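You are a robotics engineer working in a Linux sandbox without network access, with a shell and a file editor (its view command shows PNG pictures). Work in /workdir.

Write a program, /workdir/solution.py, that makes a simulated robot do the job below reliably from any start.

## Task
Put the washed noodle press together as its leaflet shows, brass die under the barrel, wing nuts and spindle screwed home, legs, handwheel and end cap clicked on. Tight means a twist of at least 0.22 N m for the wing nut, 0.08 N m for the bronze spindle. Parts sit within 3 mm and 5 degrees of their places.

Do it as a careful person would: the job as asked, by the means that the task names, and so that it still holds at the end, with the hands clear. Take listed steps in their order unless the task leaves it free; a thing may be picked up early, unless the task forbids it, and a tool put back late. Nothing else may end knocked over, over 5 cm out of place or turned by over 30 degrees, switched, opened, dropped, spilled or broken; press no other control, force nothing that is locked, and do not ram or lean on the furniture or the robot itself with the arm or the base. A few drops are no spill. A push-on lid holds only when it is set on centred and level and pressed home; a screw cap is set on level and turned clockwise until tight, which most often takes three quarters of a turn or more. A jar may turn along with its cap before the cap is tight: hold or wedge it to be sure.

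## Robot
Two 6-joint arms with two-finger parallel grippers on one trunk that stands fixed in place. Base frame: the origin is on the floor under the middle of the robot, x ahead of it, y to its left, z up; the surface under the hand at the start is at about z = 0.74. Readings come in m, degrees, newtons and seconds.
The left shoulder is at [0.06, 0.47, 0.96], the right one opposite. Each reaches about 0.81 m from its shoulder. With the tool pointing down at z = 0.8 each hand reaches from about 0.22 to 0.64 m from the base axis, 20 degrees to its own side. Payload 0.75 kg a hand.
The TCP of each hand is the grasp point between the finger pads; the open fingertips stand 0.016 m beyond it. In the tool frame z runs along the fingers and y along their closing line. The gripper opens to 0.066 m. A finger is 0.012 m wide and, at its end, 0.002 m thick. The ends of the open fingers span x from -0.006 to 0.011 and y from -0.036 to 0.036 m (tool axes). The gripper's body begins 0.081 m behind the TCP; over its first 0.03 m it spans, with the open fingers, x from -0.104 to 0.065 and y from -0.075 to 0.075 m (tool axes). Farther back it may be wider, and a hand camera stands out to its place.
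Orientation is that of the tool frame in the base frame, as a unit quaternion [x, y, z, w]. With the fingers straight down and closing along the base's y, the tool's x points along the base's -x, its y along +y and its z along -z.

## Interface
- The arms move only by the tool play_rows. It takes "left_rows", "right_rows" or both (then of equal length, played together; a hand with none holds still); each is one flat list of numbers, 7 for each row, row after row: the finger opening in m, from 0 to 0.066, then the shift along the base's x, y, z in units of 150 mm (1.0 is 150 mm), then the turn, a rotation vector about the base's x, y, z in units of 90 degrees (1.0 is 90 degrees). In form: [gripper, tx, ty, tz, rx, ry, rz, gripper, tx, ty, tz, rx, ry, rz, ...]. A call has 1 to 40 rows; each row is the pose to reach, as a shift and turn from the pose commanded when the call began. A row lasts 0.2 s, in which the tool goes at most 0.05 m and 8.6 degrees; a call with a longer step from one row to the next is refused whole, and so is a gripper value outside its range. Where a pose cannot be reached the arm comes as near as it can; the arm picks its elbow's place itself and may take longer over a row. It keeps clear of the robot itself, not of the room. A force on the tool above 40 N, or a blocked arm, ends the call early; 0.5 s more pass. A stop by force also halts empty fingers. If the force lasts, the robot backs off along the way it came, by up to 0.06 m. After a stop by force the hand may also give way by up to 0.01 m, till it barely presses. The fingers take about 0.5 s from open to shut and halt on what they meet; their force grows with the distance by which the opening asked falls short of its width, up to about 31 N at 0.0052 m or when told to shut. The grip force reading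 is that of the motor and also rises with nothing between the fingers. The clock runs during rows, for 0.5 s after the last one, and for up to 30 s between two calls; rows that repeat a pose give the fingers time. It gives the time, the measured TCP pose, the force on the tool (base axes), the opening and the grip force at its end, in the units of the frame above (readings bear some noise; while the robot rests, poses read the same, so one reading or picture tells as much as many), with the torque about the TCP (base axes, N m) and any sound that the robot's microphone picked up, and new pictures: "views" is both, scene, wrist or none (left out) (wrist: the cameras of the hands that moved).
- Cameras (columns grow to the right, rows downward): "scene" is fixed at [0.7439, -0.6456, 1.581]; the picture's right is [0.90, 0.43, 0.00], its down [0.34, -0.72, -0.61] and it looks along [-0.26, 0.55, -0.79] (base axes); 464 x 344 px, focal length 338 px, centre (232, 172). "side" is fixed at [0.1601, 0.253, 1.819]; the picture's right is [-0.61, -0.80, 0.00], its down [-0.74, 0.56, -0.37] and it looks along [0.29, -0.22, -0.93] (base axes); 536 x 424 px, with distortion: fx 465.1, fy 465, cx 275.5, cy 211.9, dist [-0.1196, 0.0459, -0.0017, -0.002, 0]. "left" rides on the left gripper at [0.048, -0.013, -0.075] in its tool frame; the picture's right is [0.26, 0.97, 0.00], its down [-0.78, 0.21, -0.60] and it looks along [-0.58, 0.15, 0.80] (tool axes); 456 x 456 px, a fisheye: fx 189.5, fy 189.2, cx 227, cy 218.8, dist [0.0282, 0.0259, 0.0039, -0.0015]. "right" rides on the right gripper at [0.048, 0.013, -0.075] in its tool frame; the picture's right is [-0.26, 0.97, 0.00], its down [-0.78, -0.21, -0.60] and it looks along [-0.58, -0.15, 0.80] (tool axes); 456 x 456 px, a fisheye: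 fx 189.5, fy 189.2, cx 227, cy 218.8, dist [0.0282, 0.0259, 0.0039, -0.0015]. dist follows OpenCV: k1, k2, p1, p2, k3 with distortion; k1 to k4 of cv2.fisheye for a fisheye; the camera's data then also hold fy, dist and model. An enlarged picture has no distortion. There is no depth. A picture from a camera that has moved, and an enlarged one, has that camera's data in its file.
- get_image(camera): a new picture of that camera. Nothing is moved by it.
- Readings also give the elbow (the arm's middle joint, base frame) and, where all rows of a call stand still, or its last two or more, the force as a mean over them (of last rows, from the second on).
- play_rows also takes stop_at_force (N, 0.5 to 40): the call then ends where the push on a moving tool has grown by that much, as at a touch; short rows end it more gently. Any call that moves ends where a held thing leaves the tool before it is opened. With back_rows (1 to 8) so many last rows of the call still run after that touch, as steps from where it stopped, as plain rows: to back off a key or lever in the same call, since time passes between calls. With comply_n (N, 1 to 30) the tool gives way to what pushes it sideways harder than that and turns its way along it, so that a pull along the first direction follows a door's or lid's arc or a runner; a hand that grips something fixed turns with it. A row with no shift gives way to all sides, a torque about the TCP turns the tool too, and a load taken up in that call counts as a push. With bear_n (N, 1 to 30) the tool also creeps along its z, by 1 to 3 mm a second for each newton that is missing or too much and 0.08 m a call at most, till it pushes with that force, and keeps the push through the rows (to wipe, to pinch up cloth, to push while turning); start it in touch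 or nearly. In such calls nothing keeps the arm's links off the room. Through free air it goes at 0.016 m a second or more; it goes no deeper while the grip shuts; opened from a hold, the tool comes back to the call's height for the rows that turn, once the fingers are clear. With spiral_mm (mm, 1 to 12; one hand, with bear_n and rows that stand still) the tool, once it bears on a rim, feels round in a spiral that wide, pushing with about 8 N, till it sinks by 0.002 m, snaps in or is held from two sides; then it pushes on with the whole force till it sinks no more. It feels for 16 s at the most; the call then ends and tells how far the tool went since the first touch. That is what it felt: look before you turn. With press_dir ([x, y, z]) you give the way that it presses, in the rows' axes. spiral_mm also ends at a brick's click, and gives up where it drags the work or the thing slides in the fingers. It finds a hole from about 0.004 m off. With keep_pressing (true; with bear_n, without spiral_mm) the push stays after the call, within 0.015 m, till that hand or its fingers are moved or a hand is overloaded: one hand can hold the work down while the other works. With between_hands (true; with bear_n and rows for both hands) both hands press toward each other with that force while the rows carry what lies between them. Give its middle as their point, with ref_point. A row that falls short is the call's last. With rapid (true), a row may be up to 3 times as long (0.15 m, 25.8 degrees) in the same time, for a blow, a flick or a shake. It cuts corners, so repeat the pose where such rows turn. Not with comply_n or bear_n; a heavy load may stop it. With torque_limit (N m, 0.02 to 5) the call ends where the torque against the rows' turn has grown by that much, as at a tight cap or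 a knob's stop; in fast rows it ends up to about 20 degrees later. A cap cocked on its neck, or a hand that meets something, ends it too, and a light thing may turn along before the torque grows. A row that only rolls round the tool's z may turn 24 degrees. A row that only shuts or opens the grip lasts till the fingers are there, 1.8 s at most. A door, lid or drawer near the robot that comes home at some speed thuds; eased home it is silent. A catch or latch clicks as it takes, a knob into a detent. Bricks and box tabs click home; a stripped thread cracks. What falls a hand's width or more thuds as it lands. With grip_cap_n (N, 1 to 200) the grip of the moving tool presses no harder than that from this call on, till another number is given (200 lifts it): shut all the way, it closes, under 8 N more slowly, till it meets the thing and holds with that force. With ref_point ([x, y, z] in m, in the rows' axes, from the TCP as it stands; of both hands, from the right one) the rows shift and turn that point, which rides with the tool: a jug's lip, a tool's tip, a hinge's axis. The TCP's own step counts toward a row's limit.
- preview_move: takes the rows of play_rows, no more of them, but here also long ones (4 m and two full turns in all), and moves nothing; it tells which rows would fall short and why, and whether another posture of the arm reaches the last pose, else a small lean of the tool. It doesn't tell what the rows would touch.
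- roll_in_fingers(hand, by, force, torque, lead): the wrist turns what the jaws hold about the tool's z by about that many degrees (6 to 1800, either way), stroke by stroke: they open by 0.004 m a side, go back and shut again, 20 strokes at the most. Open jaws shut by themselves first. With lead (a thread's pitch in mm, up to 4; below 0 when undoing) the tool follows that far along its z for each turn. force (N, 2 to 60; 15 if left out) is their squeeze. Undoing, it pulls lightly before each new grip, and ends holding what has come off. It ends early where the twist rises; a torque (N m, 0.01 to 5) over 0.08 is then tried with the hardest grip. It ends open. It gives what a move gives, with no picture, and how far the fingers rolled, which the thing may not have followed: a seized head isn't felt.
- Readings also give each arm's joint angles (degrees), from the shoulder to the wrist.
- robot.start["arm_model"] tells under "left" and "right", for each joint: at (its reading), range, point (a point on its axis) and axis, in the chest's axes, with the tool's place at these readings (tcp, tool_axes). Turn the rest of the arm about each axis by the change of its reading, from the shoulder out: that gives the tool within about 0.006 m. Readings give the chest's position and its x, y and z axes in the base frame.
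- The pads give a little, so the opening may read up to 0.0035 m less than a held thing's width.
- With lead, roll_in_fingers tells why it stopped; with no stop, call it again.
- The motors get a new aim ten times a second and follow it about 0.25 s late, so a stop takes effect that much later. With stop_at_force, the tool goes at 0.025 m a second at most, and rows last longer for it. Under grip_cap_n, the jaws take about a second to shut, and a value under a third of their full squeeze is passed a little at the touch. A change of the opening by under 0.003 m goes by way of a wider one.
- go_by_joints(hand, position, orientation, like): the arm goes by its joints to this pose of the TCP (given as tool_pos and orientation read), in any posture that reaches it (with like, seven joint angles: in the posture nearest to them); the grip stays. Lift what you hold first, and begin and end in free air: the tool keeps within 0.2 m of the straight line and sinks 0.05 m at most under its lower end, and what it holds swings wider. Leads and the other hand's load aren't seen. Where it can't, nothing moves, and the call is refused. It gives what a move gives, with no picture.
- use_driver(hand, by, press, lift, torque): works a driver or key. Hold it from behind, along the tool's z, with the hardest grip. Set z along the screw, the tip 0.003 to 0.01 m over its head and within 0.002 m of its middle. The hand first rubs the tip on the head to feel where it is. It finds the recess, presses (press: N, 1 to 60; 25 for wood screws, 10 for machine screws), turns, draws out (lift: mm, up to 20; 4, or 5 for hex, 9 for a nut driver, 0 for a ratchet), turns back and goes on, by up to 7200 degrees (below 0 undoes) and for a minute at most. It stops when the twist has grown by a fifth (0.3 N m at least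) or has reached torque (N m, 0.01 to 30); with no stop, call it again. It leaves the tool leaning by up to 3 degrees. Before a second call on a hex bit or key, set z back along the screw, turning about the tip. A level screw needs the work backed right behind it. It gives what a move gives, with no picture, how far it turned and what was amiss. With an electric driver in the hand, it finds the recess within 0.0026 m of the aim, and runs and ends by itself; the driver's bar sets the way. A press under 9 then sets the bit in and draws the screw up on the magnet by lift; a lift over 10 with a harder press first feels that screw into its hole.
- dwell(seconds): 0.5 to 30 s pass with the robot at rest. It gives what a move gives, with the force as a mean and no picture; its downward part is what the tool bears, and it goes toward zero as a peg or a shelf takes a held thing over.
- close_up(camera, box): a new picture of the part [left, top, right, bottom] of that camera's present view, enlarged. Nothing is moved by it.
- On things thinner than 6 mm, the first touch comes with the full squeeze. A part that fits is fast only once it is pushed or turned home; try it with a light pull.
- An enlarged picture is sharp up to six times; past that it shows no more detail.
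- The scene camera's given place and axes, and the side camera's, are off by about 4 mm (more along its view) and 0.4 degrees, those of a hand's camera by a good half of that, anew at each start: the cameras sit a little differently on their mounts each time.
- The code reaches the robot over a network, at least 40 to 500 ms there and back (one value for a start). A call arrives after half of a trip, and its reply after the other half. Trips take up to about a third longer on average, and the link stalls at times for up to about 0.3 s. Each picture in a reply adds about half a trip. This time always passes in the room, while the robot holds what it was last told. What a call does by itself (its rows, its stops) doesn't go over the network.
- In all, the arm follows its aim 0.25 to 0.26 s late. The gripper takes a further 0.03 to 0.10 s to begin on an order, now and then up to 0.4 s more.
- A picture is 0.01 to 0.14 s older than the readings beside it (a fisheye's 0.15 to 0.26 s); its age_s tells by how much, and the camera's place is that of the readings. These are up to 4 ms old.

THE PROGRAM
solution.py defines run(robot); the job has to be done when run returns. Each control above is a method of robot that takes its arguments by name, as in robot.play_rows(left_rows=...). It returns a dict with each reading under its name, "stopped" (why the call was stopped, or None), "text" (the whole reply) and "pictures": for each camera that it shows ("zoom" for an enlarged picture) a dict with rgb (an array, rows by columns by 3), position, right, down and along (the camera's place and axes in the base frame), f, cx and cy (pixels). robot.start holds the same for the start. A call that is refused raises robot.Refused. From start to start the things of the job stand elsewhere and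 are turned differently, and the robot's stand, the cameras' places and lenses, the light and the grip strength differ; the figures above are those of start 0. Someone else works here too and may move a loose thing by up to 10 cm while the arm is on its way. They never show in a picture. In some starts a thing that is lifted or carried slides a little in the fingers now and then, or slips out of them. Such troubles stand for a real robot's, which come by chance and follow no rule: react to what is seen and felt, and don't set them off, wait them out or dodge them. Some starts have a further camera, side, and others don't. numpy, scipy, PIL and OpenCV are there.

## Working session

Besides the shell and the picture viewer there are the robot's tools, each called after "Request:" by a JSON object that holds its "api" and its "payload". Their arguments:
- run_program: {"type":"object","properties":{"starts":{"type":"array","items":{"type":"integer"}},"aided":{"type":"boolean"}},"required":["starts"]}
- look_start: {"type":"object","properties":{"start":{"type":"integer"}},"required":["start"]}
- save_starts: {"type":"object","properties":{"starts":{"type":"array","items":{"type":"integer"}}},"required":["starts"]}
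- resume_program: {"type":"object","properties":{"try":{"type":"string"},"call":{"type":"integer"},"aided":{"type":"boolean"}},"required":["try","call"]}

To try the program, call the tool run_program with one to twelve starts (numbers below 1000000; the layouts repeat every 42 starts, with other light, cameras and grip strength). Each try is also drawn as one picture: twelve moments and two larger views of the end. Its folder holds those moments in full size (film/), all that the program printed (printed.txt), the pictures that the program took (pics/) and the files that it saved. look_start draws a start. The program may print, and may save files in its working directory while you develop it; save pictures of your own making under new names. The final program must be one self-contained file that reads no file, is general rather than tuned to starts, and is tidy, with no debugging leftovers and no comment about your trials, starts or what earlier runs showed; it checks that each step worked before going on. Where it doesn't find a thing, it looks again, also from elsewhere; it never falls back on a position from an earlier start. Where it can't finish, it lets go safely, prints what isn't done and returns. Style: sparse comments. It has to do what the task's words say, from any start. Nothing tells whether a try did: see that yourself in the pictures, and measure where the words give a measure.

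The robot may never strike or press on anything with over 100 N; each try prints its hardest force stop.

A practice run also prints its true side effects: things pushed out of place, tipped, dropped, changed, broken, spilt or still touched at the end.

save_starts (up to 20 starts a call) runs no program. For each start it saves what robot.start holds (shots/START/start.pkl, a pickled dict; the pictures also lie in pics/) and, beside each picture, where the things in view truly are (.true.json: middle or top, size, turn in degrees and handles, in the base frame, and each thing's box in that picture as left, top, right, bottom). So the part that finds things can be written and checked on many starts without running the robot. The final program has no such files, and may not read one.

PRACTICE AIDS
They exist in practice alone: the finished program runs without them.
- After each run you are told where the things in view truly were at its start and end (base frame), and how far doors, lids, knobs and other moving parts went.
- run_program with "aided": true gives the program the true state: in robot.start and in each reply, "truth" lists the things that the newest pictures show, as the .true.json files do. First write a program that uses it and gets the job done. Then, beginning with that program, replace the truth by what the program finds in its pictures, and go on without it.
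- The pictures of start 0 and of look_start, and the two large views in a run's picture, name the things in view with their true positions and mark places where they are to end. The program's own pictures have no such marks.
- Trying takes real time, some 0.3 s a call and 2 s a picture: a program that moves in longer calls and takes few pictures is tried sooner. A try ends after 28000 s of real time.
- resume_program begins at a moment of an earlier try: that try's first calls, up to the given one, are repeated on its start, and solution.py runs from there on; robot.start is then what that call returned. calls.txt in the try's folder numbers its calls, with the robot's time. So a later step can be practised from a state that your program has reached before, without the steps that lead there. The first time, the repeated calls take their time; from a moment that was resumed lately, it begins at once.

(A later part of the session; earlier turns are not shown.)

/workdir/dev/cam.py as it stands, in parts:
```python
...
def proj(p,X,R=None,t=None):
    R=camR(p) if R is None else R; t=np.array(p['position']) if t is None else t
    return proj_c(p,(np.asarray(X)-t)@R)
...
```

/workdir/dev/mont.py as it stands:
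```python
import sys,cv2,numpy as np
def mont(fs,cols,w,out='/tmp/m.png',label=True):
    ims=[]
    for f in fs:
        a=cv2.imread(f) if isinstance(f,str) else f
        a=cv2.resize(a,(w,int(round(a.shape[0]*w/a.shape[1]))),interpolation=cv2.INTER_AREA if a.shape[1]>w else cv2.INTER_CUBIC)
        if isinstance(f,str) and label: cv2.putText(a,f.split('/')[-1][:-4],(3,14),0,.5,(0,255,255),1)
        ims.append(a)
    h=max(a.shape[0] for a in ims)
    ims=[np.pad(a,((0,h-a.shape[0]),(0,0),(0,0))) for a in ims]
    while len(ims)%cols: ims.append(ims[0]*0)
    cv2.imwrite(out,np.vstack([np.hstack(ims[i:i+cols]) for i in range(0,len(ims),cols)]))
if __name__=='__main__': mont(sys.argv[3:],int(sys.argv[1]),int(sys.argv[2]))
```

View /tmp/m.png

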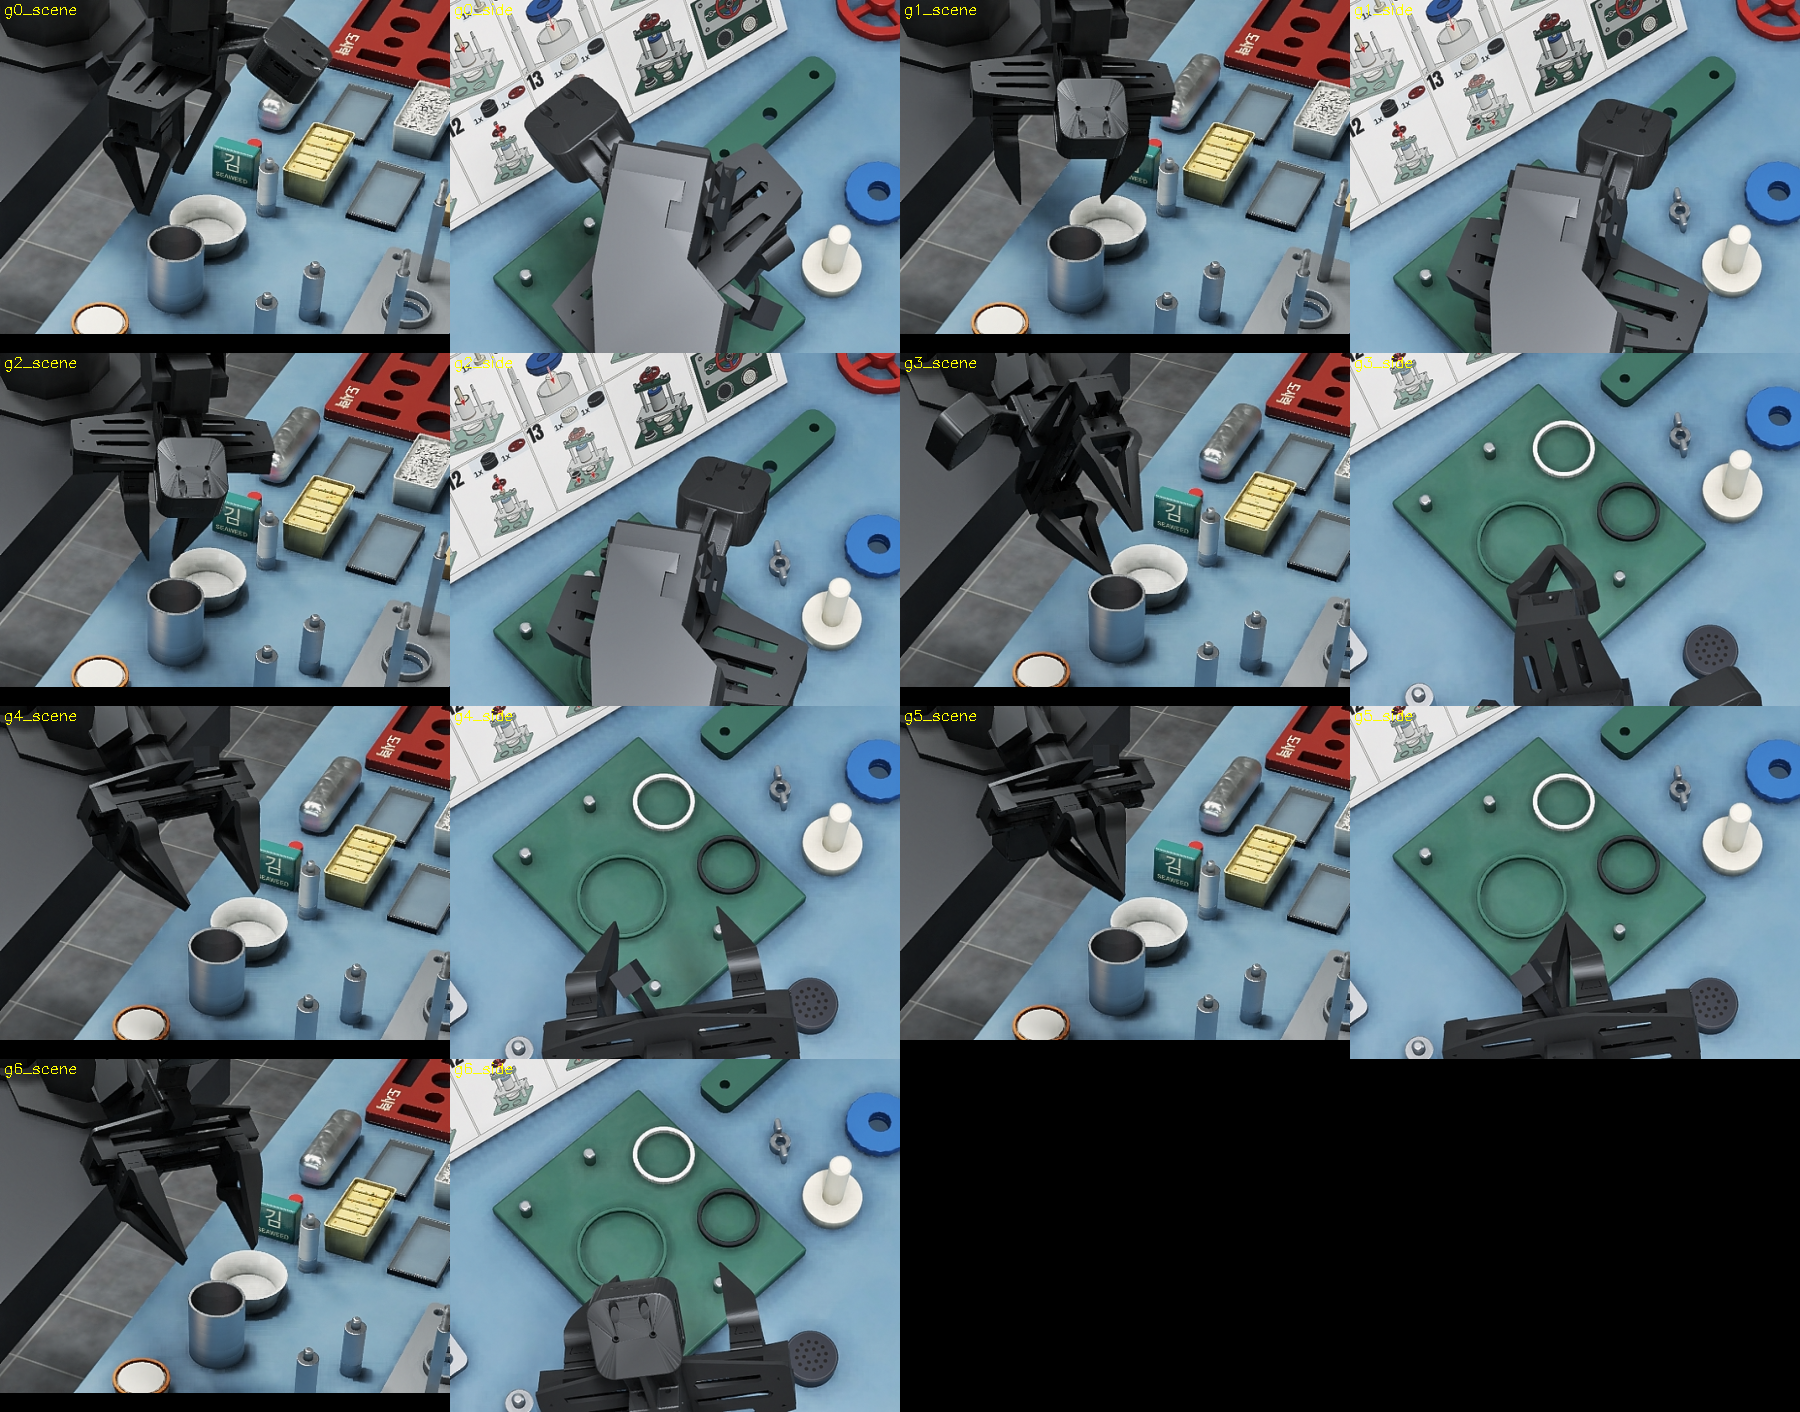

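```bash
cd /workdir; cat > dev/basic.py <<'EOF'
import numpy as np, cv2, pickle, time
from scipy.spatial.transform import Rotation as Rot
from cam import *
DOWN=np.array([[-1,0,0],[0,1,0],[0,0,-1.]])
SH={'left':np.array([.06,.47,.96]),'right':np.array([.06,-.47,.96])}
def rz(d): return Rot.from_euler('z',d,degrees=True).as_matrix()
def ry(d): return Rot.from_euler('y',d,degrees=True).as_matrix()
def rx(d): return Rot.from_euler('x',d,degrees=True).as_matrix()
def ori(h,p,tilt,daz=0,roll=0):
    d=np.array(p[:2])-SH[h][:2]
    return rz(np.degrees(np.arctan2(d[1],d[0]))+daz)@ry(-tilt)@DOWN@rz(roll)
class B:
    def __init__(s,robot):
        s.r=robot; s.last=robot.start; s.log=[]
        s.cmd={h:(np.array(s.last[h+'_tool_pos']),Rot.from_quat(s.last[h+'_orientation']).as_matrix()) for h in('left','right')}
        s.g={'left':.066,'right':.066}
    def pose(s,h): return np.array(s.last[h+'_tool_pos']),Rot.from_quat(s.last[h+'_orientation']).as_matrix()
    def move(s,h,p=None,R=None,g=None,step=.04,hold=1,quiet=False,**k):
        p0,R0=s.cmd[h]; p=p0 if p is None else np.array(p,float); R=R0 if R is None else R
        if g is not None: s.g[h]=g
        rv=Rot.from_matrix(R@R0.T).as_rotvec(degrees=True)
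        n=max(1,int(np.ceil(max(np.linalg.norm(p-p0)/step,np.linalg.norm(rv)/8))))
        rows=[]
        for i in list(range(1,n+1))+[n]*hold: rows+=[s.g[h],*((p-p0)*i/n/.15),*(rv*i/n/90)]
        s.last=s.r.play_rows(**{h+'_rows':[float(x) for x in rows]},**k)
        s.cmd[h]=(p,R)
        q,Q=s.pose(h)
        extra=[l for l in s.last['text'].split('\n') if not l.startswith(('left_','right_','chest','t:')) and 'joints allow' not in l]
        if not quiet or extra: print(h,'n',n,'t',s.last['t'],'at',q,'err',np.round((q-p)*1000,1),np.round(Rot.from_matrix(Q@R.T).as_rotvec(degrees=True),1),s.last[h+'_ft_force'],s.last[h+'_gripper_width'],s.last['stopped'],extra)
        if s.last['stopped'] or any('reach' in e for e in extra): s.cmd[h]=(q,Q)
        return s.last
    def zoom(s,cam,X,half,name,p=None):
        p=p or s.r.start['pictures'][cam]
        u=proj(p,np.array(X,float)); H,W=p['rgb'].shape[:2]
        return s.box(cam,[int(u[0]-half),int(u[1]-half*H/W),int(u[0]+half),int(u[1]+half*H/W)],name)
    def box(s,cam,box,name):
        r=s.r.close_up(camera=cam,box=box)
        z=r['pictures']['zoom']; cv2.imwrite(name+'.png',z['rgb'][:,:,::-1]); s.log.append((name,z,{k:v for k,v in s.last.items() if k!='pictures'},r.get('truth')))
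        return z
    def pic(s,cam,name):
        r=s.r.get_image(camera=cam)
        z=r['pictures'][cam]; cv2.imwrite(name+'.png',z['rgb'][:,:,::-1]); s.log.append((name,z,{k:v for k,v in s.last.items() if k!='pictures'},r.get('truth')))
        return z
    def save(s): pickle.dump(s.log,open('log.pkl','wb'))
EOF
cat > solution.py <<'EOF'
import sys; sys.path.insert(0,'/workdir/dev')
from basic import *
def run(robot):
    b=B(robot)
    b.move('right',[.2,-.6,1.05],DOWN)
    b.move('left',[.2,.6,1.05],DOWN)
    P=dict(base1=[.49,-.014,.75],base2=[.59,-.014,.75],table=[.584,.266,.78],dish=[.345,.27,.76],barrel=[.33,.15,.77],dies=[.35,0,.76],piston=[.5,-.19,.76],yoke=[.617,-.209,.75],spindle=[.35,-.29,.76],wheel=[.6,-.35,.75])
    for n,x in P.items():
        b.zoom('side',x,42,n+'_side'); b.zoom('scene',x,36,n+'_scene')
    b.zoom('side',[.539,-.014,.75],62,'base_side')
    p=np.array([.535,.02,.86]); R=ori('left',p,35)
    b.move('left',[.35,.3,1.0],R,0.0)
    b.move('left',p,R); b.pic('left','w0'); b.box('left',[150,150,300,300],'w0z')
    b.move('left',[.535,.02,.79],R); b.pic('left','w1')
    b.move('left',[.535,.02,.74],R,step=.004,stop_at_force=12); b.pic('left','w2'); b.zoom('scene',[.535,.02,.76],45,'w2s')
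    p,R=b.pose('left')
    for i in range(5):
        b.move('left',p+[0,.02*(i+1),0],R,step=.005); b.zoom('scene',[.535,.06,.76],55,f'drag{i}')
    b.move('left',p+[0,.1,.15],R)
    b.save()
EOF
```

```text
(no output)
```

Request:
{"api": "run_program", "payload": {"starts": [0]}}

```text
start 0: the program ran to its end; ended at 45 s after 43 calls; force stops 0; side effects: none; picture: runs/004_start0/film.png
truly, at the start (base frame, m): green press base middle [0.539, -0.014, 0.756], turned 6.0 degrees; white catch dish middle [0.345, 0.292, 0.754], turned -90.0 degrees; press table middle [0.584, 0.266, 0.807], turned -90.0 degrees; brass die middle [0.332, 0.028, 0.749], turned -100.0 degrees; black die middle [0.368, -0.051, 0.749], turned -59.0 degrees; white die middle [0.319, -0.162, 0.749], turned 93.0 degrees; orange seal middle [0.306, 0.111, 0.752], turned -83.0 degrees; steel barrel middle [0.352, 0.195, 0.775], turned -85.0 degrees; cream piston middle [0.468, -0.157, 0.778], turned -93.0 degrees; blue barrel lid middle [0.498, -0.235, 0.748], turned -84.0 degrees; green yoke middle [0.617, -0.209, 0.747], turned -82.0 degrees; steel leg middle [0.385, 0.364, 0.775], turned 67.0 degrees; steel leg middle [0.492, 0.226, 0.775], turned -46.0 degrees; steel leg middle [0.466, 0.164, 0.775], turned -92.0 degrees; steel leg middle [0.389, 0.05, 0.775], turned 47.0 degrees; wing nut middle [0.332, -0.231, 0.749], turned -157.0 degrees
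truly, at the end (base frame, m): green press base middle [0.539, -0.014, 0.756], turned 6.0 degrees; white catch dish middle [0.345, 0.292, 0.754], turned -90.0 degrees; press table middle [0.584, 0.266, 0.807], turned -90.0 degrees; brass die middle [0.332, 0.028, 0.749], turned -100.0 degrees; black die middle [0.368, -0.051, 0.749], turned -59.0 degrees; white die middle [0.319, -0.162, 0.749], turned 93.0 degrees; orange seal middle [0.306, 0.111, 0.752], turned -83.0 degrees; steel barrel middle [0.352, 0.195, 0.775], turned -85.0 degrees; cream piston middle [0.468, -0.157, 0.778], turned -93.0 degrees; blue barrel lid middle [0.498, -0.235, 0.748], turned -84.0 degrees; green yoke middle [0.617, -0.209, 0.747], turned -82.0 degrees; steel leg middle [0.385, 0.364, 0.775], turned 67.0 degrees; steel leg middle [0.507, 0.262, 0.751], turned -24.0 degrees; steel leg middle [0.503, 0.174, 0.751], turned -40.0 degrees; steel leg middle [0.389, 0.05, 0.775], turned 47.0 degrees; wing nut middle [0.332, -0.231, 0.749], turned -157.0 degrees
right n 11 t 3.1 at [ 0.1984 -0.599   1.0545] err [-1.6  1.   4.5] [ 0.9 -0.3 -0.1] [-4.0, 6.1, -7.7] 0.0661 None []
left n 13 t 6.8 at [0.1955 0.5975 1.0545] err [-4.5 -2.5  4.5] [-1.5  0.   0.1] [-4.9, -7.0, -5.1] 0.0659 None []
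left n 9 t 20.8 at [0.3435 0.3036 1.0042] err [-6.5  3.6  4.2] [-0.6  1.3 -0.4] [-8.6, 5.0, -3.6] 0.0 None []
left n 10 t 23.9 at [0.5318 0.0233 0.8594] err [-3.2  3.3 -0.6] [-0.3  1.  -0.4] [-14.1, 15.3, 0.9] 0.0 None []
left n 2 t 26.5 at [0.5339 0.0216 0.7963] err [-1.1  1.6  6.3] [-0.7  0.8 -0.4] [3.8, -3.4, 4.4] 0.0 None []
left n 13 t 29.9 at [0.533  0.0226 0.7656] err [-2.   2.6 25.6] [-0.6  0.8 -0.3] [4.7, -4.3, -1.7] 0.0 stopped in row 10 (left hand): the force on the tool changed by as much as was asked; the commanded pose now lies on the row's line, as far along as the tool got ["stopped in row 10 (left hand): the force on the tool changed by as much as was asked; the commanded pose now lies on the row's line, as far along as the tool got"]
left n 4 t 32.8 at [0.5272 0.0366 0.7658] err [-5.8 -6.   0.2] [ 0.2  0.4 -0.5] [12.4, -14.9, -1.3] 0.0 None []
left n 5 t 35.4 at [0.5306 0.0619 0.767 ] err [-2.4 -0.7  1.4] [ 0.4  0.3 -0.1] [6.4, -7.2, -3.0] 0.0 None []
left n 4 t 37.7 at [0.5273 0.0837 0.7554] err [ -5.7   1.1 -10.2] [ 1.2  1.4 -0.2] [13.0, -10.9, -6.9] 0.0 None []
left n 5 t 40.3 at [0.5268 0.1037 0.7539] err [ -6.2   1.1 -11.7] [ 1.3  1.7 -0.2] [13.9, -10.4, -8.4] 0.0 None []
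left n 5 t 42.9 at [0.5263 0.1234 0.7551] err [ -6.7   0.8 -10.5] [ 1.2  1.7 -0.4] [13.3, -9.8, -8.0] 0.0 None []
left n 4 t 45.3 at [0.5303 0.1237 0.8992] err [ -2.7   1.1 -16.4] [ 1.4  2.  -0.4] [-2.1, 1.2, -8.1] 0.0 None []
```

```bash
cd /workdir/runs/004_start0; python3 /workdir/dev/mont.py 4 456 w0.png w0z.png w1.png w2.png w2s.png drag0.png drag1.png drag2.png drag3.png drag4.png
```

```text
(no output)
```

View /tmp/m.png

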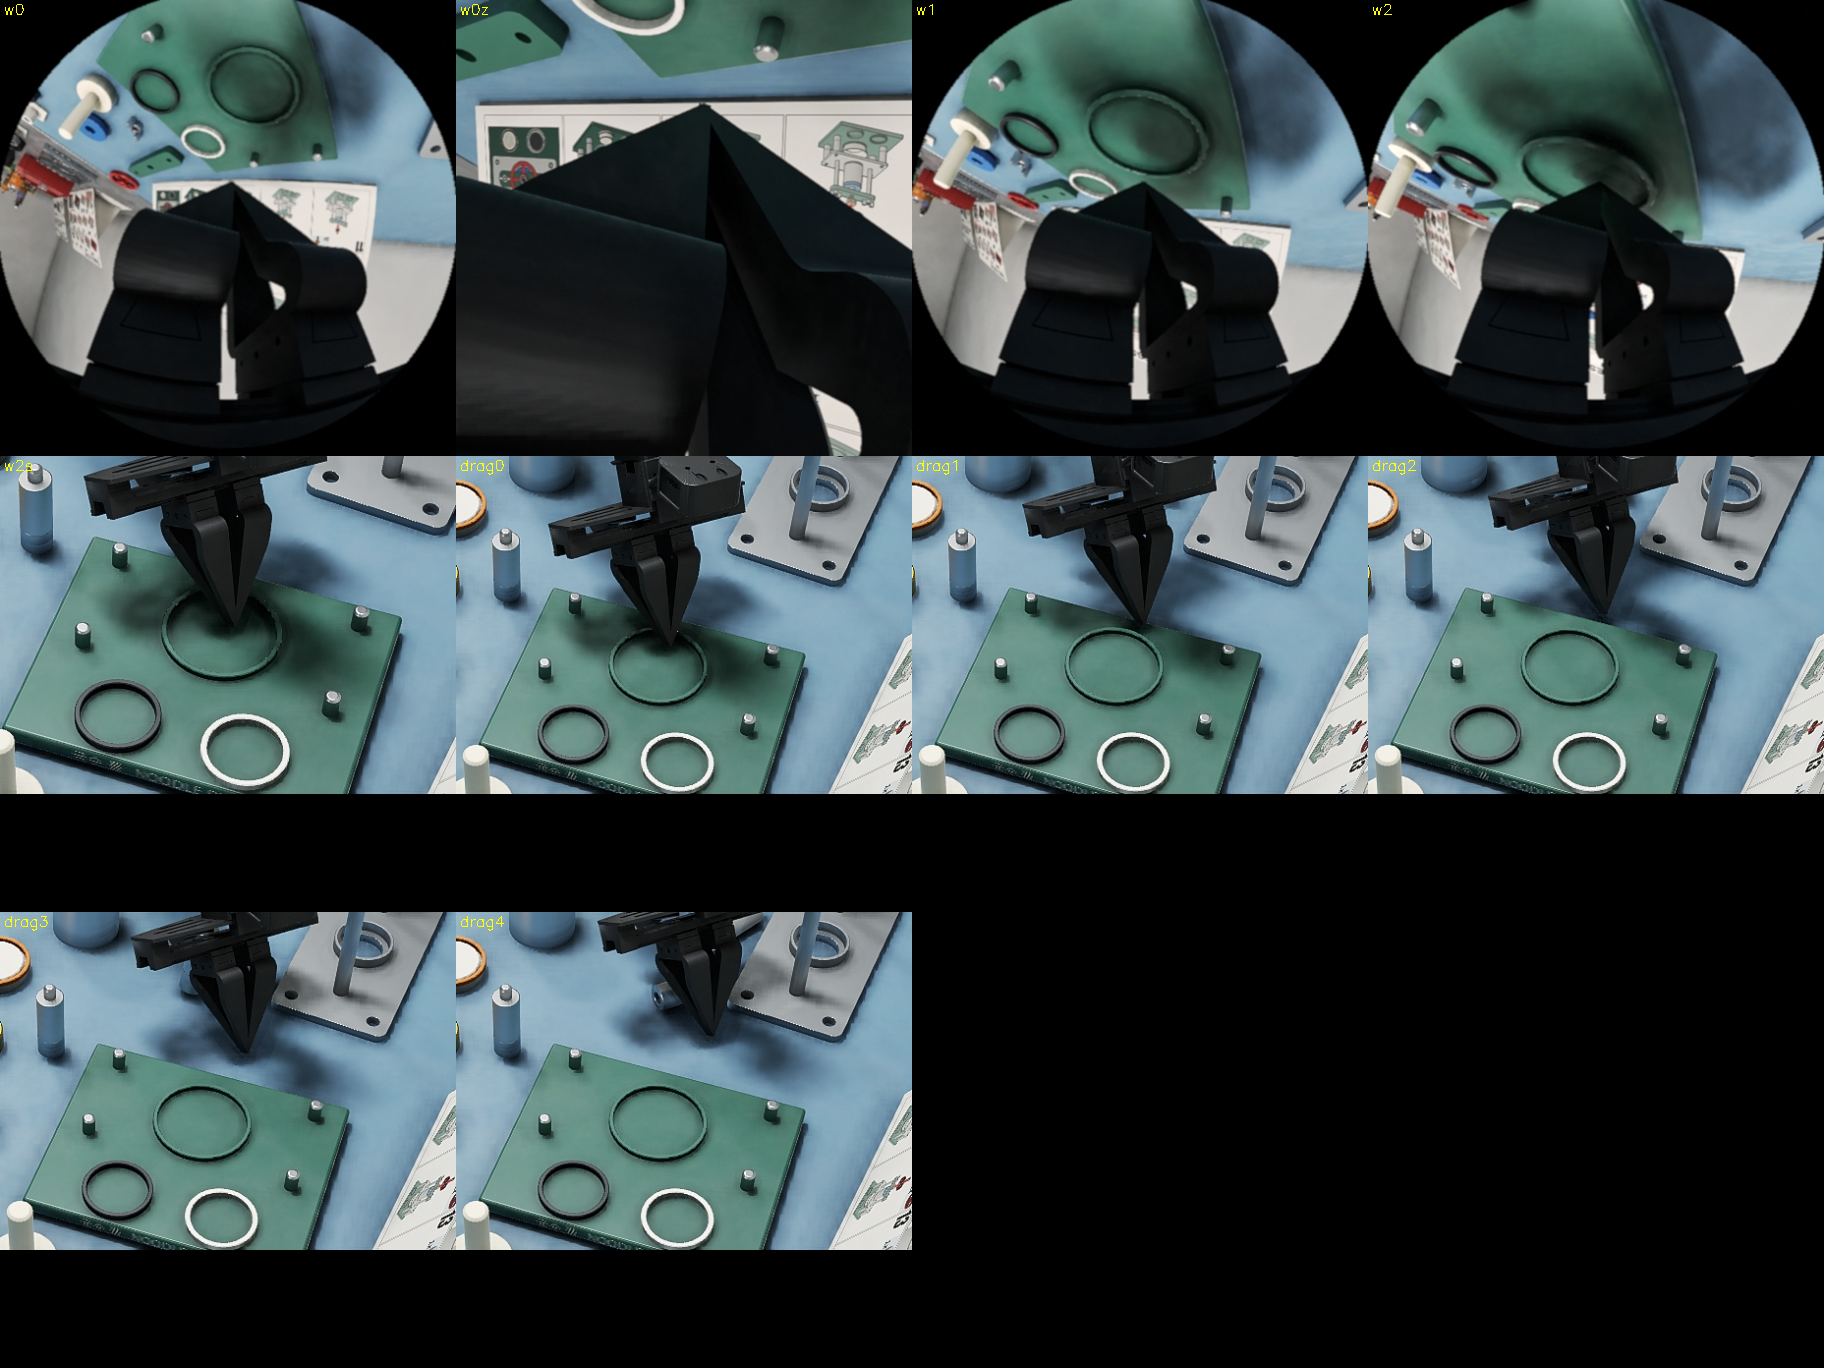

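```bash
cd /workdir/runs/004_start0; python3 /workdir/dev/mont.py 4 480 dish_s*.png barrel_s*.png dies_s*.png piston_s*.png spindle_s*.png wheel_s*.png table_scene.png base_side.png yoke_s*.png
cd /workdir; cat > solution.py <<'EOF'
import sys; sys.path.insert(0,'/workdir/dev')
from basic import *
def run(robot):
    b=B(robot)
    b.move('right',[.2,-.6,1.05],DOWN)
    p=np.array([.5,.11,.9]); R=ori('left',p,10)
    b.move('left',[.35,.2,1.0],R,0.0)
    b.move('left',p,R)
    b.move('left',[.5,.10,.79],R)
    b.move('left',[.5,.10,.73],R,step=.004,stop_at_force=12)
    p,R=b.pose('left')
    p=p+[0,0,.002]
    for i in range(6):
        b.move('left',p+[0,-.012*(i+1),0],R,step=.004); b.zoom('scene',[.535,.02,.76],55,f'drag{i}')
    b.move('left',p+[0,0,.15],R)
    b.save()
EOF
```

```text
(no output)
```

View /tmp/m.png

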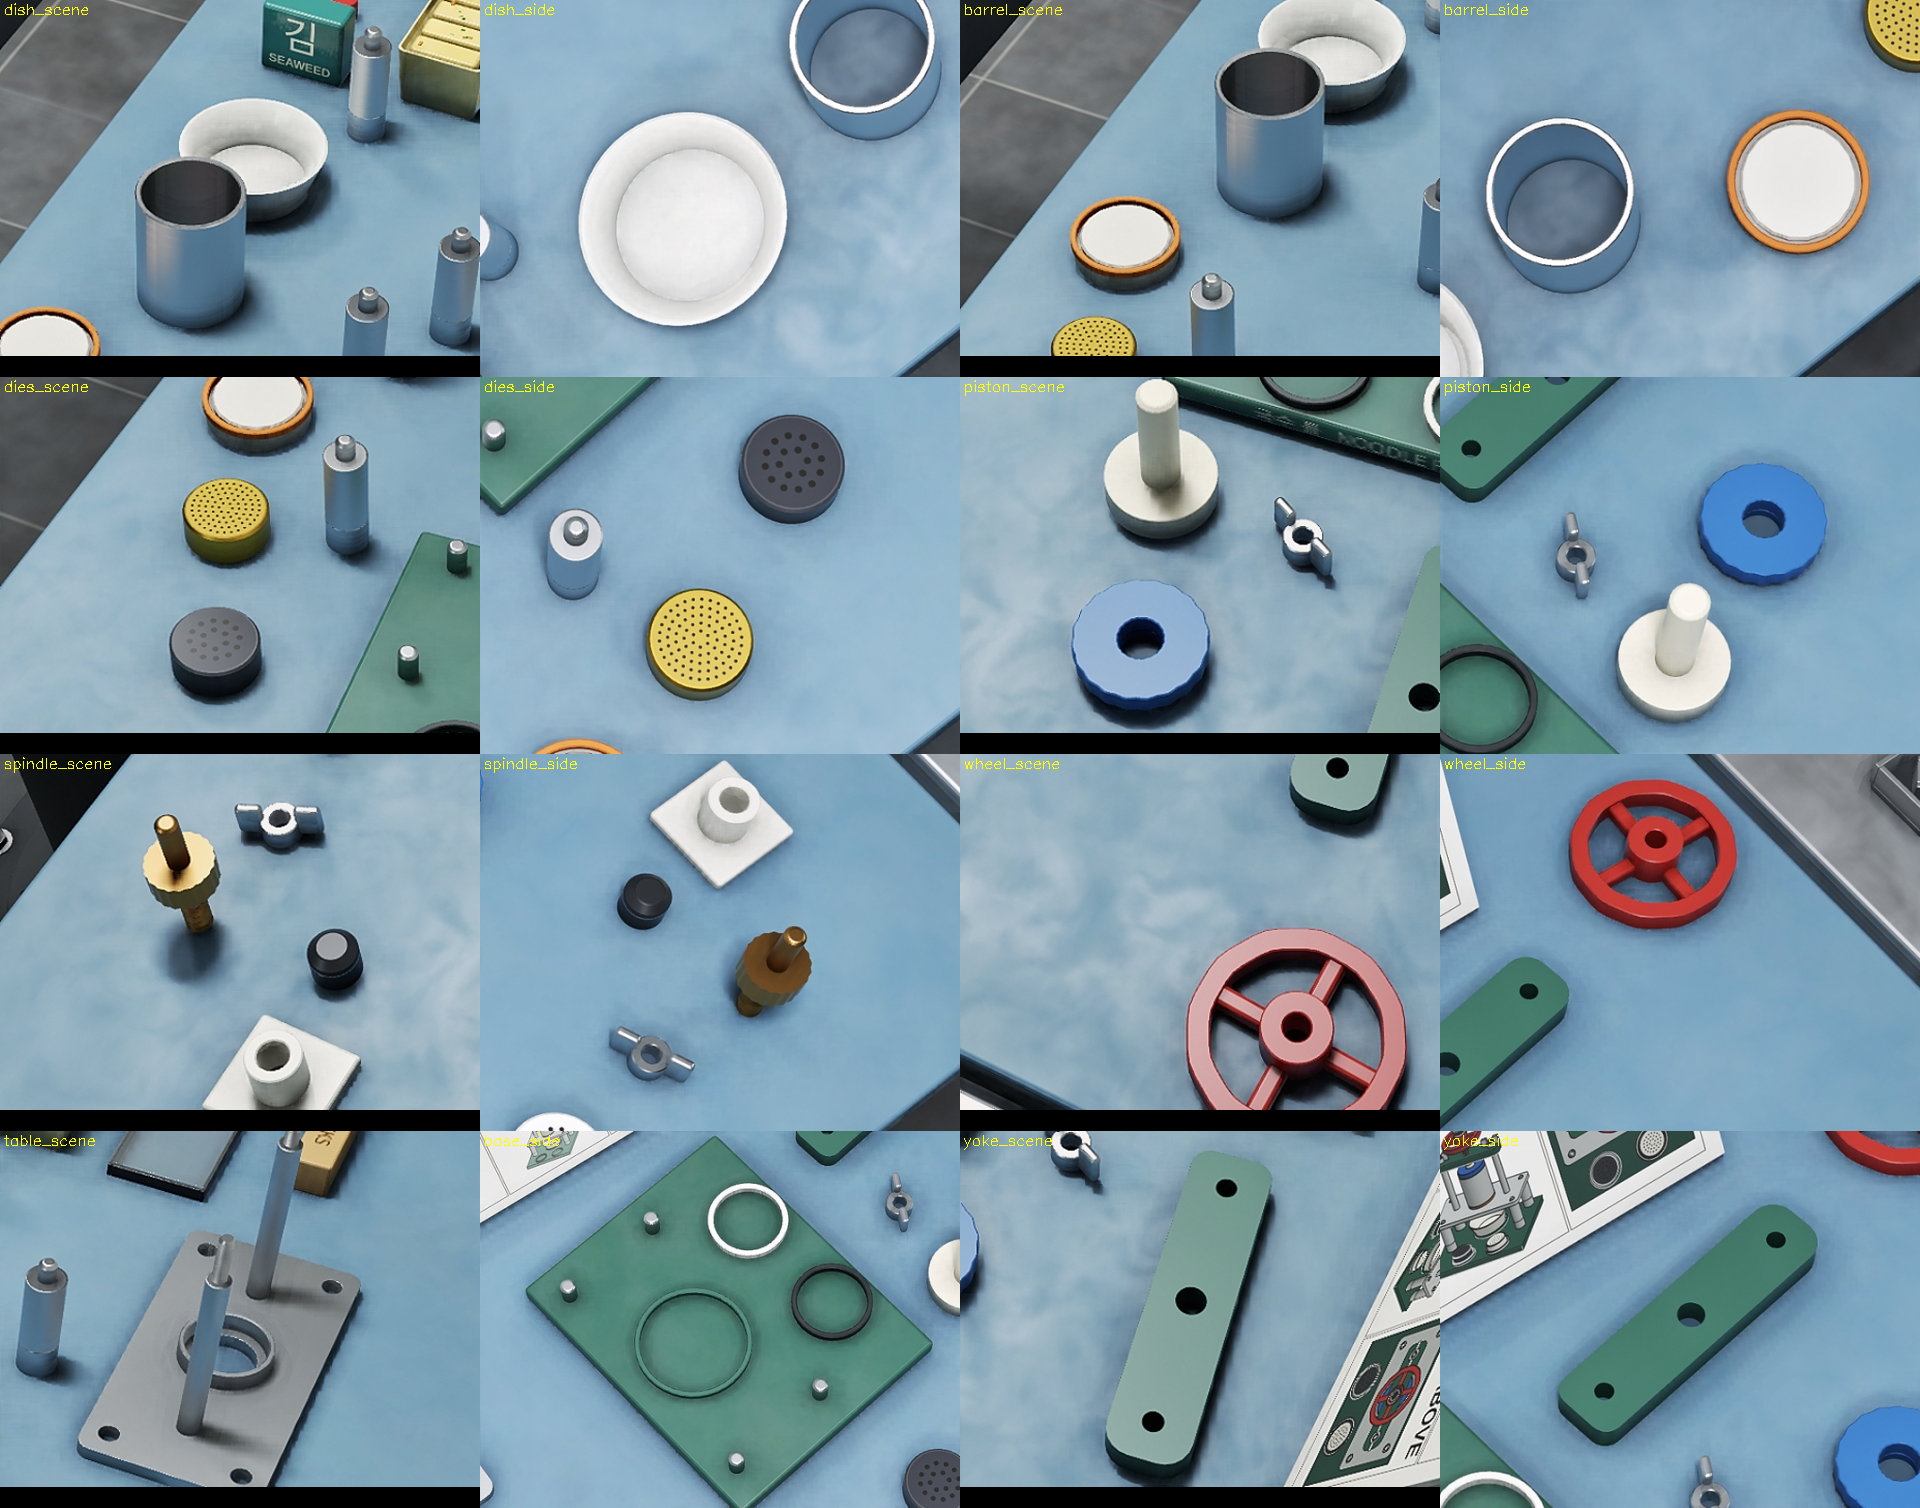

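Request:
{"api": "run_program", "payload": {"starts": [0]}}

```text
start 0: the program ran to its end; ended at 29 s after 18 calls; force stops 4, the hardest at 40 N; side effects: none; picture: runs/005_start0/film.png
truly, at the start (base frame, m): green press base middle [0.539, -0.014, 0.756], turned 6.0 degrees; white catch dish middle [0.345, 0.292, 0.754], turned -90.0 degrees; press table middle [0.584, 0.266, 0.807], turned -90.0 degrees; brass die middle [0.332, 0.028, 0.749], turned -100.0 degrees; black die middle [0.368, -0.051, 0.749], turned -59.0 degrees; white die middle [0.319, -0.162, 0.749], turned 93.0 degrees; orange seal middle [0.306, 0.111, 0.752], turned -83.0 degrees; steel barrel middle [0.352, 0.195, 0.775], turned -85.0 degrees; cream piston middle [0.468, -0.157, 0.778], turned -93.0 degrees; blue barrel lid middle [0.498, -0.235, 0.748], turned -84.0 degrees; green yoke middle [0.617, -0.209, 0.747], turned -82.0 degrees; steel leg middle [0.385, 0.364, 0.775], turned 67.0 degrees; steel leg middle [0.492, 0.226, 0.775], turned -46.0 degrees; steel leg middle [0.466, 0.164, 0.775], turned -92.0 degrees; steel leg middle [0.389, 0.05, 0.775], turned 47.0 degrees; wing nut middle [0.332, -0.231, 0.749], turned -157.0 degrees
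truly, at the end (base frame, m): green press base middle [0.539, -0.014, 0.756], turned 6.0 degrees; white catch dish middle [0.345, 0.292, 0.754], turned -90.0 degrees; press table middle [0.584, 0.266, 0.807], turned -90.0 degrees; brass die middle [0.332, 0.028, 0.749], turned -100.0 degrees; black die middle [0.368, -0.051, 0.749], turned -59.0 degrees; white die middle [0.319, -0.162, 0.749], turned 93.0 degrees; orange seal middle [0.306, 0.111, 0.752], turned -83.0 degrees; steel barrel middle [0.352, 0.195, 0.775], turned -85.0 degrees; cream piston middle [0.468, -0.157, 0.778], turned -93.0 degrees; blue barrel lid middle [0.498, -0.235, 0.748], turned -84.0 degrees; green yoke middle [0.617, -0.209, 0.747], turned -82.0 degrees; steel leg middle [0.385, 0.364, 0.775], turned 67.0 degrees; steel leg middle [0.492, 0.226, 0.775], turned -46.0 degrees; steel leg middle [0.466, 0.164, 0.775], turned -92.0 degrees; steel leg middle [0.389, 0.05, 0.775], turned 47.0 degrees; wing nut middle [0.332, -0.231, 0.749], turned -157.0 degrees
as much as was asked; the commanded pose now lies on the row's line, as far along as the tool got ["stopped in row 15 (left hand): the force on the tool changed by as much as was asked; the commanded pose now lies on the row's line, as far along as the tool got"]
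left n 4 t 15.0 at [0.4991 0.0906 0.7612] err [1.3 0.9 6.1] [-0.5 -0.3 -0. ] [-15.3, 13.9, 2.8] 0.0001 None []
left n 4 t 17.5 at [0.4991 0.0778 0.7609] err [1.3 0.1 5.8] [-0.5 -0.3 -0. ] [-16.3, 14.5, 3.5] 0.0001 None []
left n 3 t 19.9 at [0.5005 0.0764 0.7612] err [ 2.7 10.7  6.1] [0.8 0.5 0.3] [-2.9, 2.1, 0.5] 0.0001 stopped in row 4 (left hand): the force on the tool passed its limit at 40 N (the readings are from after the stop); the commanded pose is now the measured one ['stops so far: 1, the hardest at 40 N', 'stopped in row 4 (left hand): the force on the tool passed its limit at 40 N (the readings are from after the stop); the commanded pose is now the measured one']
left n 6 t 22.3 at [0.5035 0.0757 0.7623] err [ 5.7 22.   7.2] [1.4 0.7 0.6] [8.9, -7.5, 4.4] 0.0001 stopped in row 6 (left hand): the force on the tool passed its limit at 40 N (the readings are from after the stop); the commanded pose is now the measured one ['stops so far: 2, the hardest at 40 N', 'stopped in row 6 (left hand): the force on the tool passed its limit at 40 N (the readings are from after the stop); the commanded pose is now the measured one']
left n 9 t 24.6 at [0.5038 0.0757 0.7625] err [ 6.  34.   7.4] [2.1 0.9 1.1] [12.6, -10.9, 3.1] 0.0001 stopped in row 5 (left hand): the force on the tool passed its limit at 40 N (the readings are from after the stop); the commanded pose is now the measured one ['stops so far: 3, the hardest at 40 N', 'stopped in row 5 (left hand): the force on the tool passed its limit at 40 N (the readings are from after the stop); the commanded pose is now the measured one']
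left n 12 t 26.8 at [0.5041 0.0756 0.7629] err [ 6.3 45.9  7.8] [2.8 1.5 1.4] [9.9, -9.5, 4.9] 0.0001 stopped in row 5 (left hand): the force on the tool passed its limit at 40 N (the readings are from after the stop); the commanded pose is now the measured one ['stops so far: 4, the hardest at 40 N', 'stopped in row 5 (left hand): the force on the tool passed its limit at 40 N (the readings are from after the stop); the commanded pose is now the measured one']
left n 4 t 29.2 at [0.5003 0.1    0.8893] err [  2.5  -1.7 -15.8] [0.6 0.7 0.1] [8.8, -8.3, -3.8] 0.0001 None ['stops so far: 4, the hardest at 40 N']
```

```bash
cd /workdir/runs/004_start0; python3 -c "
import pickle
L=pickle.load(open('log.pkl','rb'))
for n,z,l,t in L[:1]: print(n,t)
"; grep -i -E "truth|hand|wheel" printed.txt | head -3; cd /workdir; cat > solution.py <<'EOF'
import sys; sys.path.insert(0,'/workdir/dev')
from basic import *
import os
def run(robot):
    t0=time.time(); print('start',t0,os.getpid(),os.getcwd(),os.cpu_count())
    b=B(robot)
    b.move('right',[.2,-.6,1.05],DOWN)
    b.move('left',[.2,.6,1.05],DOWN)
    for cam in ['side','scene']:
        b.pic(cam,cam); print(cam,[t['name'] for t in b.log[-1][3]])
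    T={t['name']:t for t in robot.start['truth']}
    for n,x in dict(spindle=[.35,-.29,.76],wheel=[.6,-.35,.75]).items():
        b.zoom('side',x,42,n+'_side'); print([(t['name'],t['centre'],t['size'],t['foot_top_z']) for t in b.log[-1][3]])
    for i in range(3): robot.dwell(seconds=10)
    print('end',time.time(),time.time()-t0)
EOF
```

```text
base1_side None
left n 13 t 29.9 at [0.533  0.0226 0.7656] err [-2.   2.6 25.6] [-0.6  0.8 -0.3] [4.7, -4.3, -1.7] 0.0 stopped in row 10 (left hand): the force on the tool changed by as much as was asked; the commanded pose now lies on the row's line, as far along as the tool got ["stopped in row 10 (left hand): the force on the tool changed by as much as was asked; the commanded pose now lies on the row's line, as far along as the tool got"]
```

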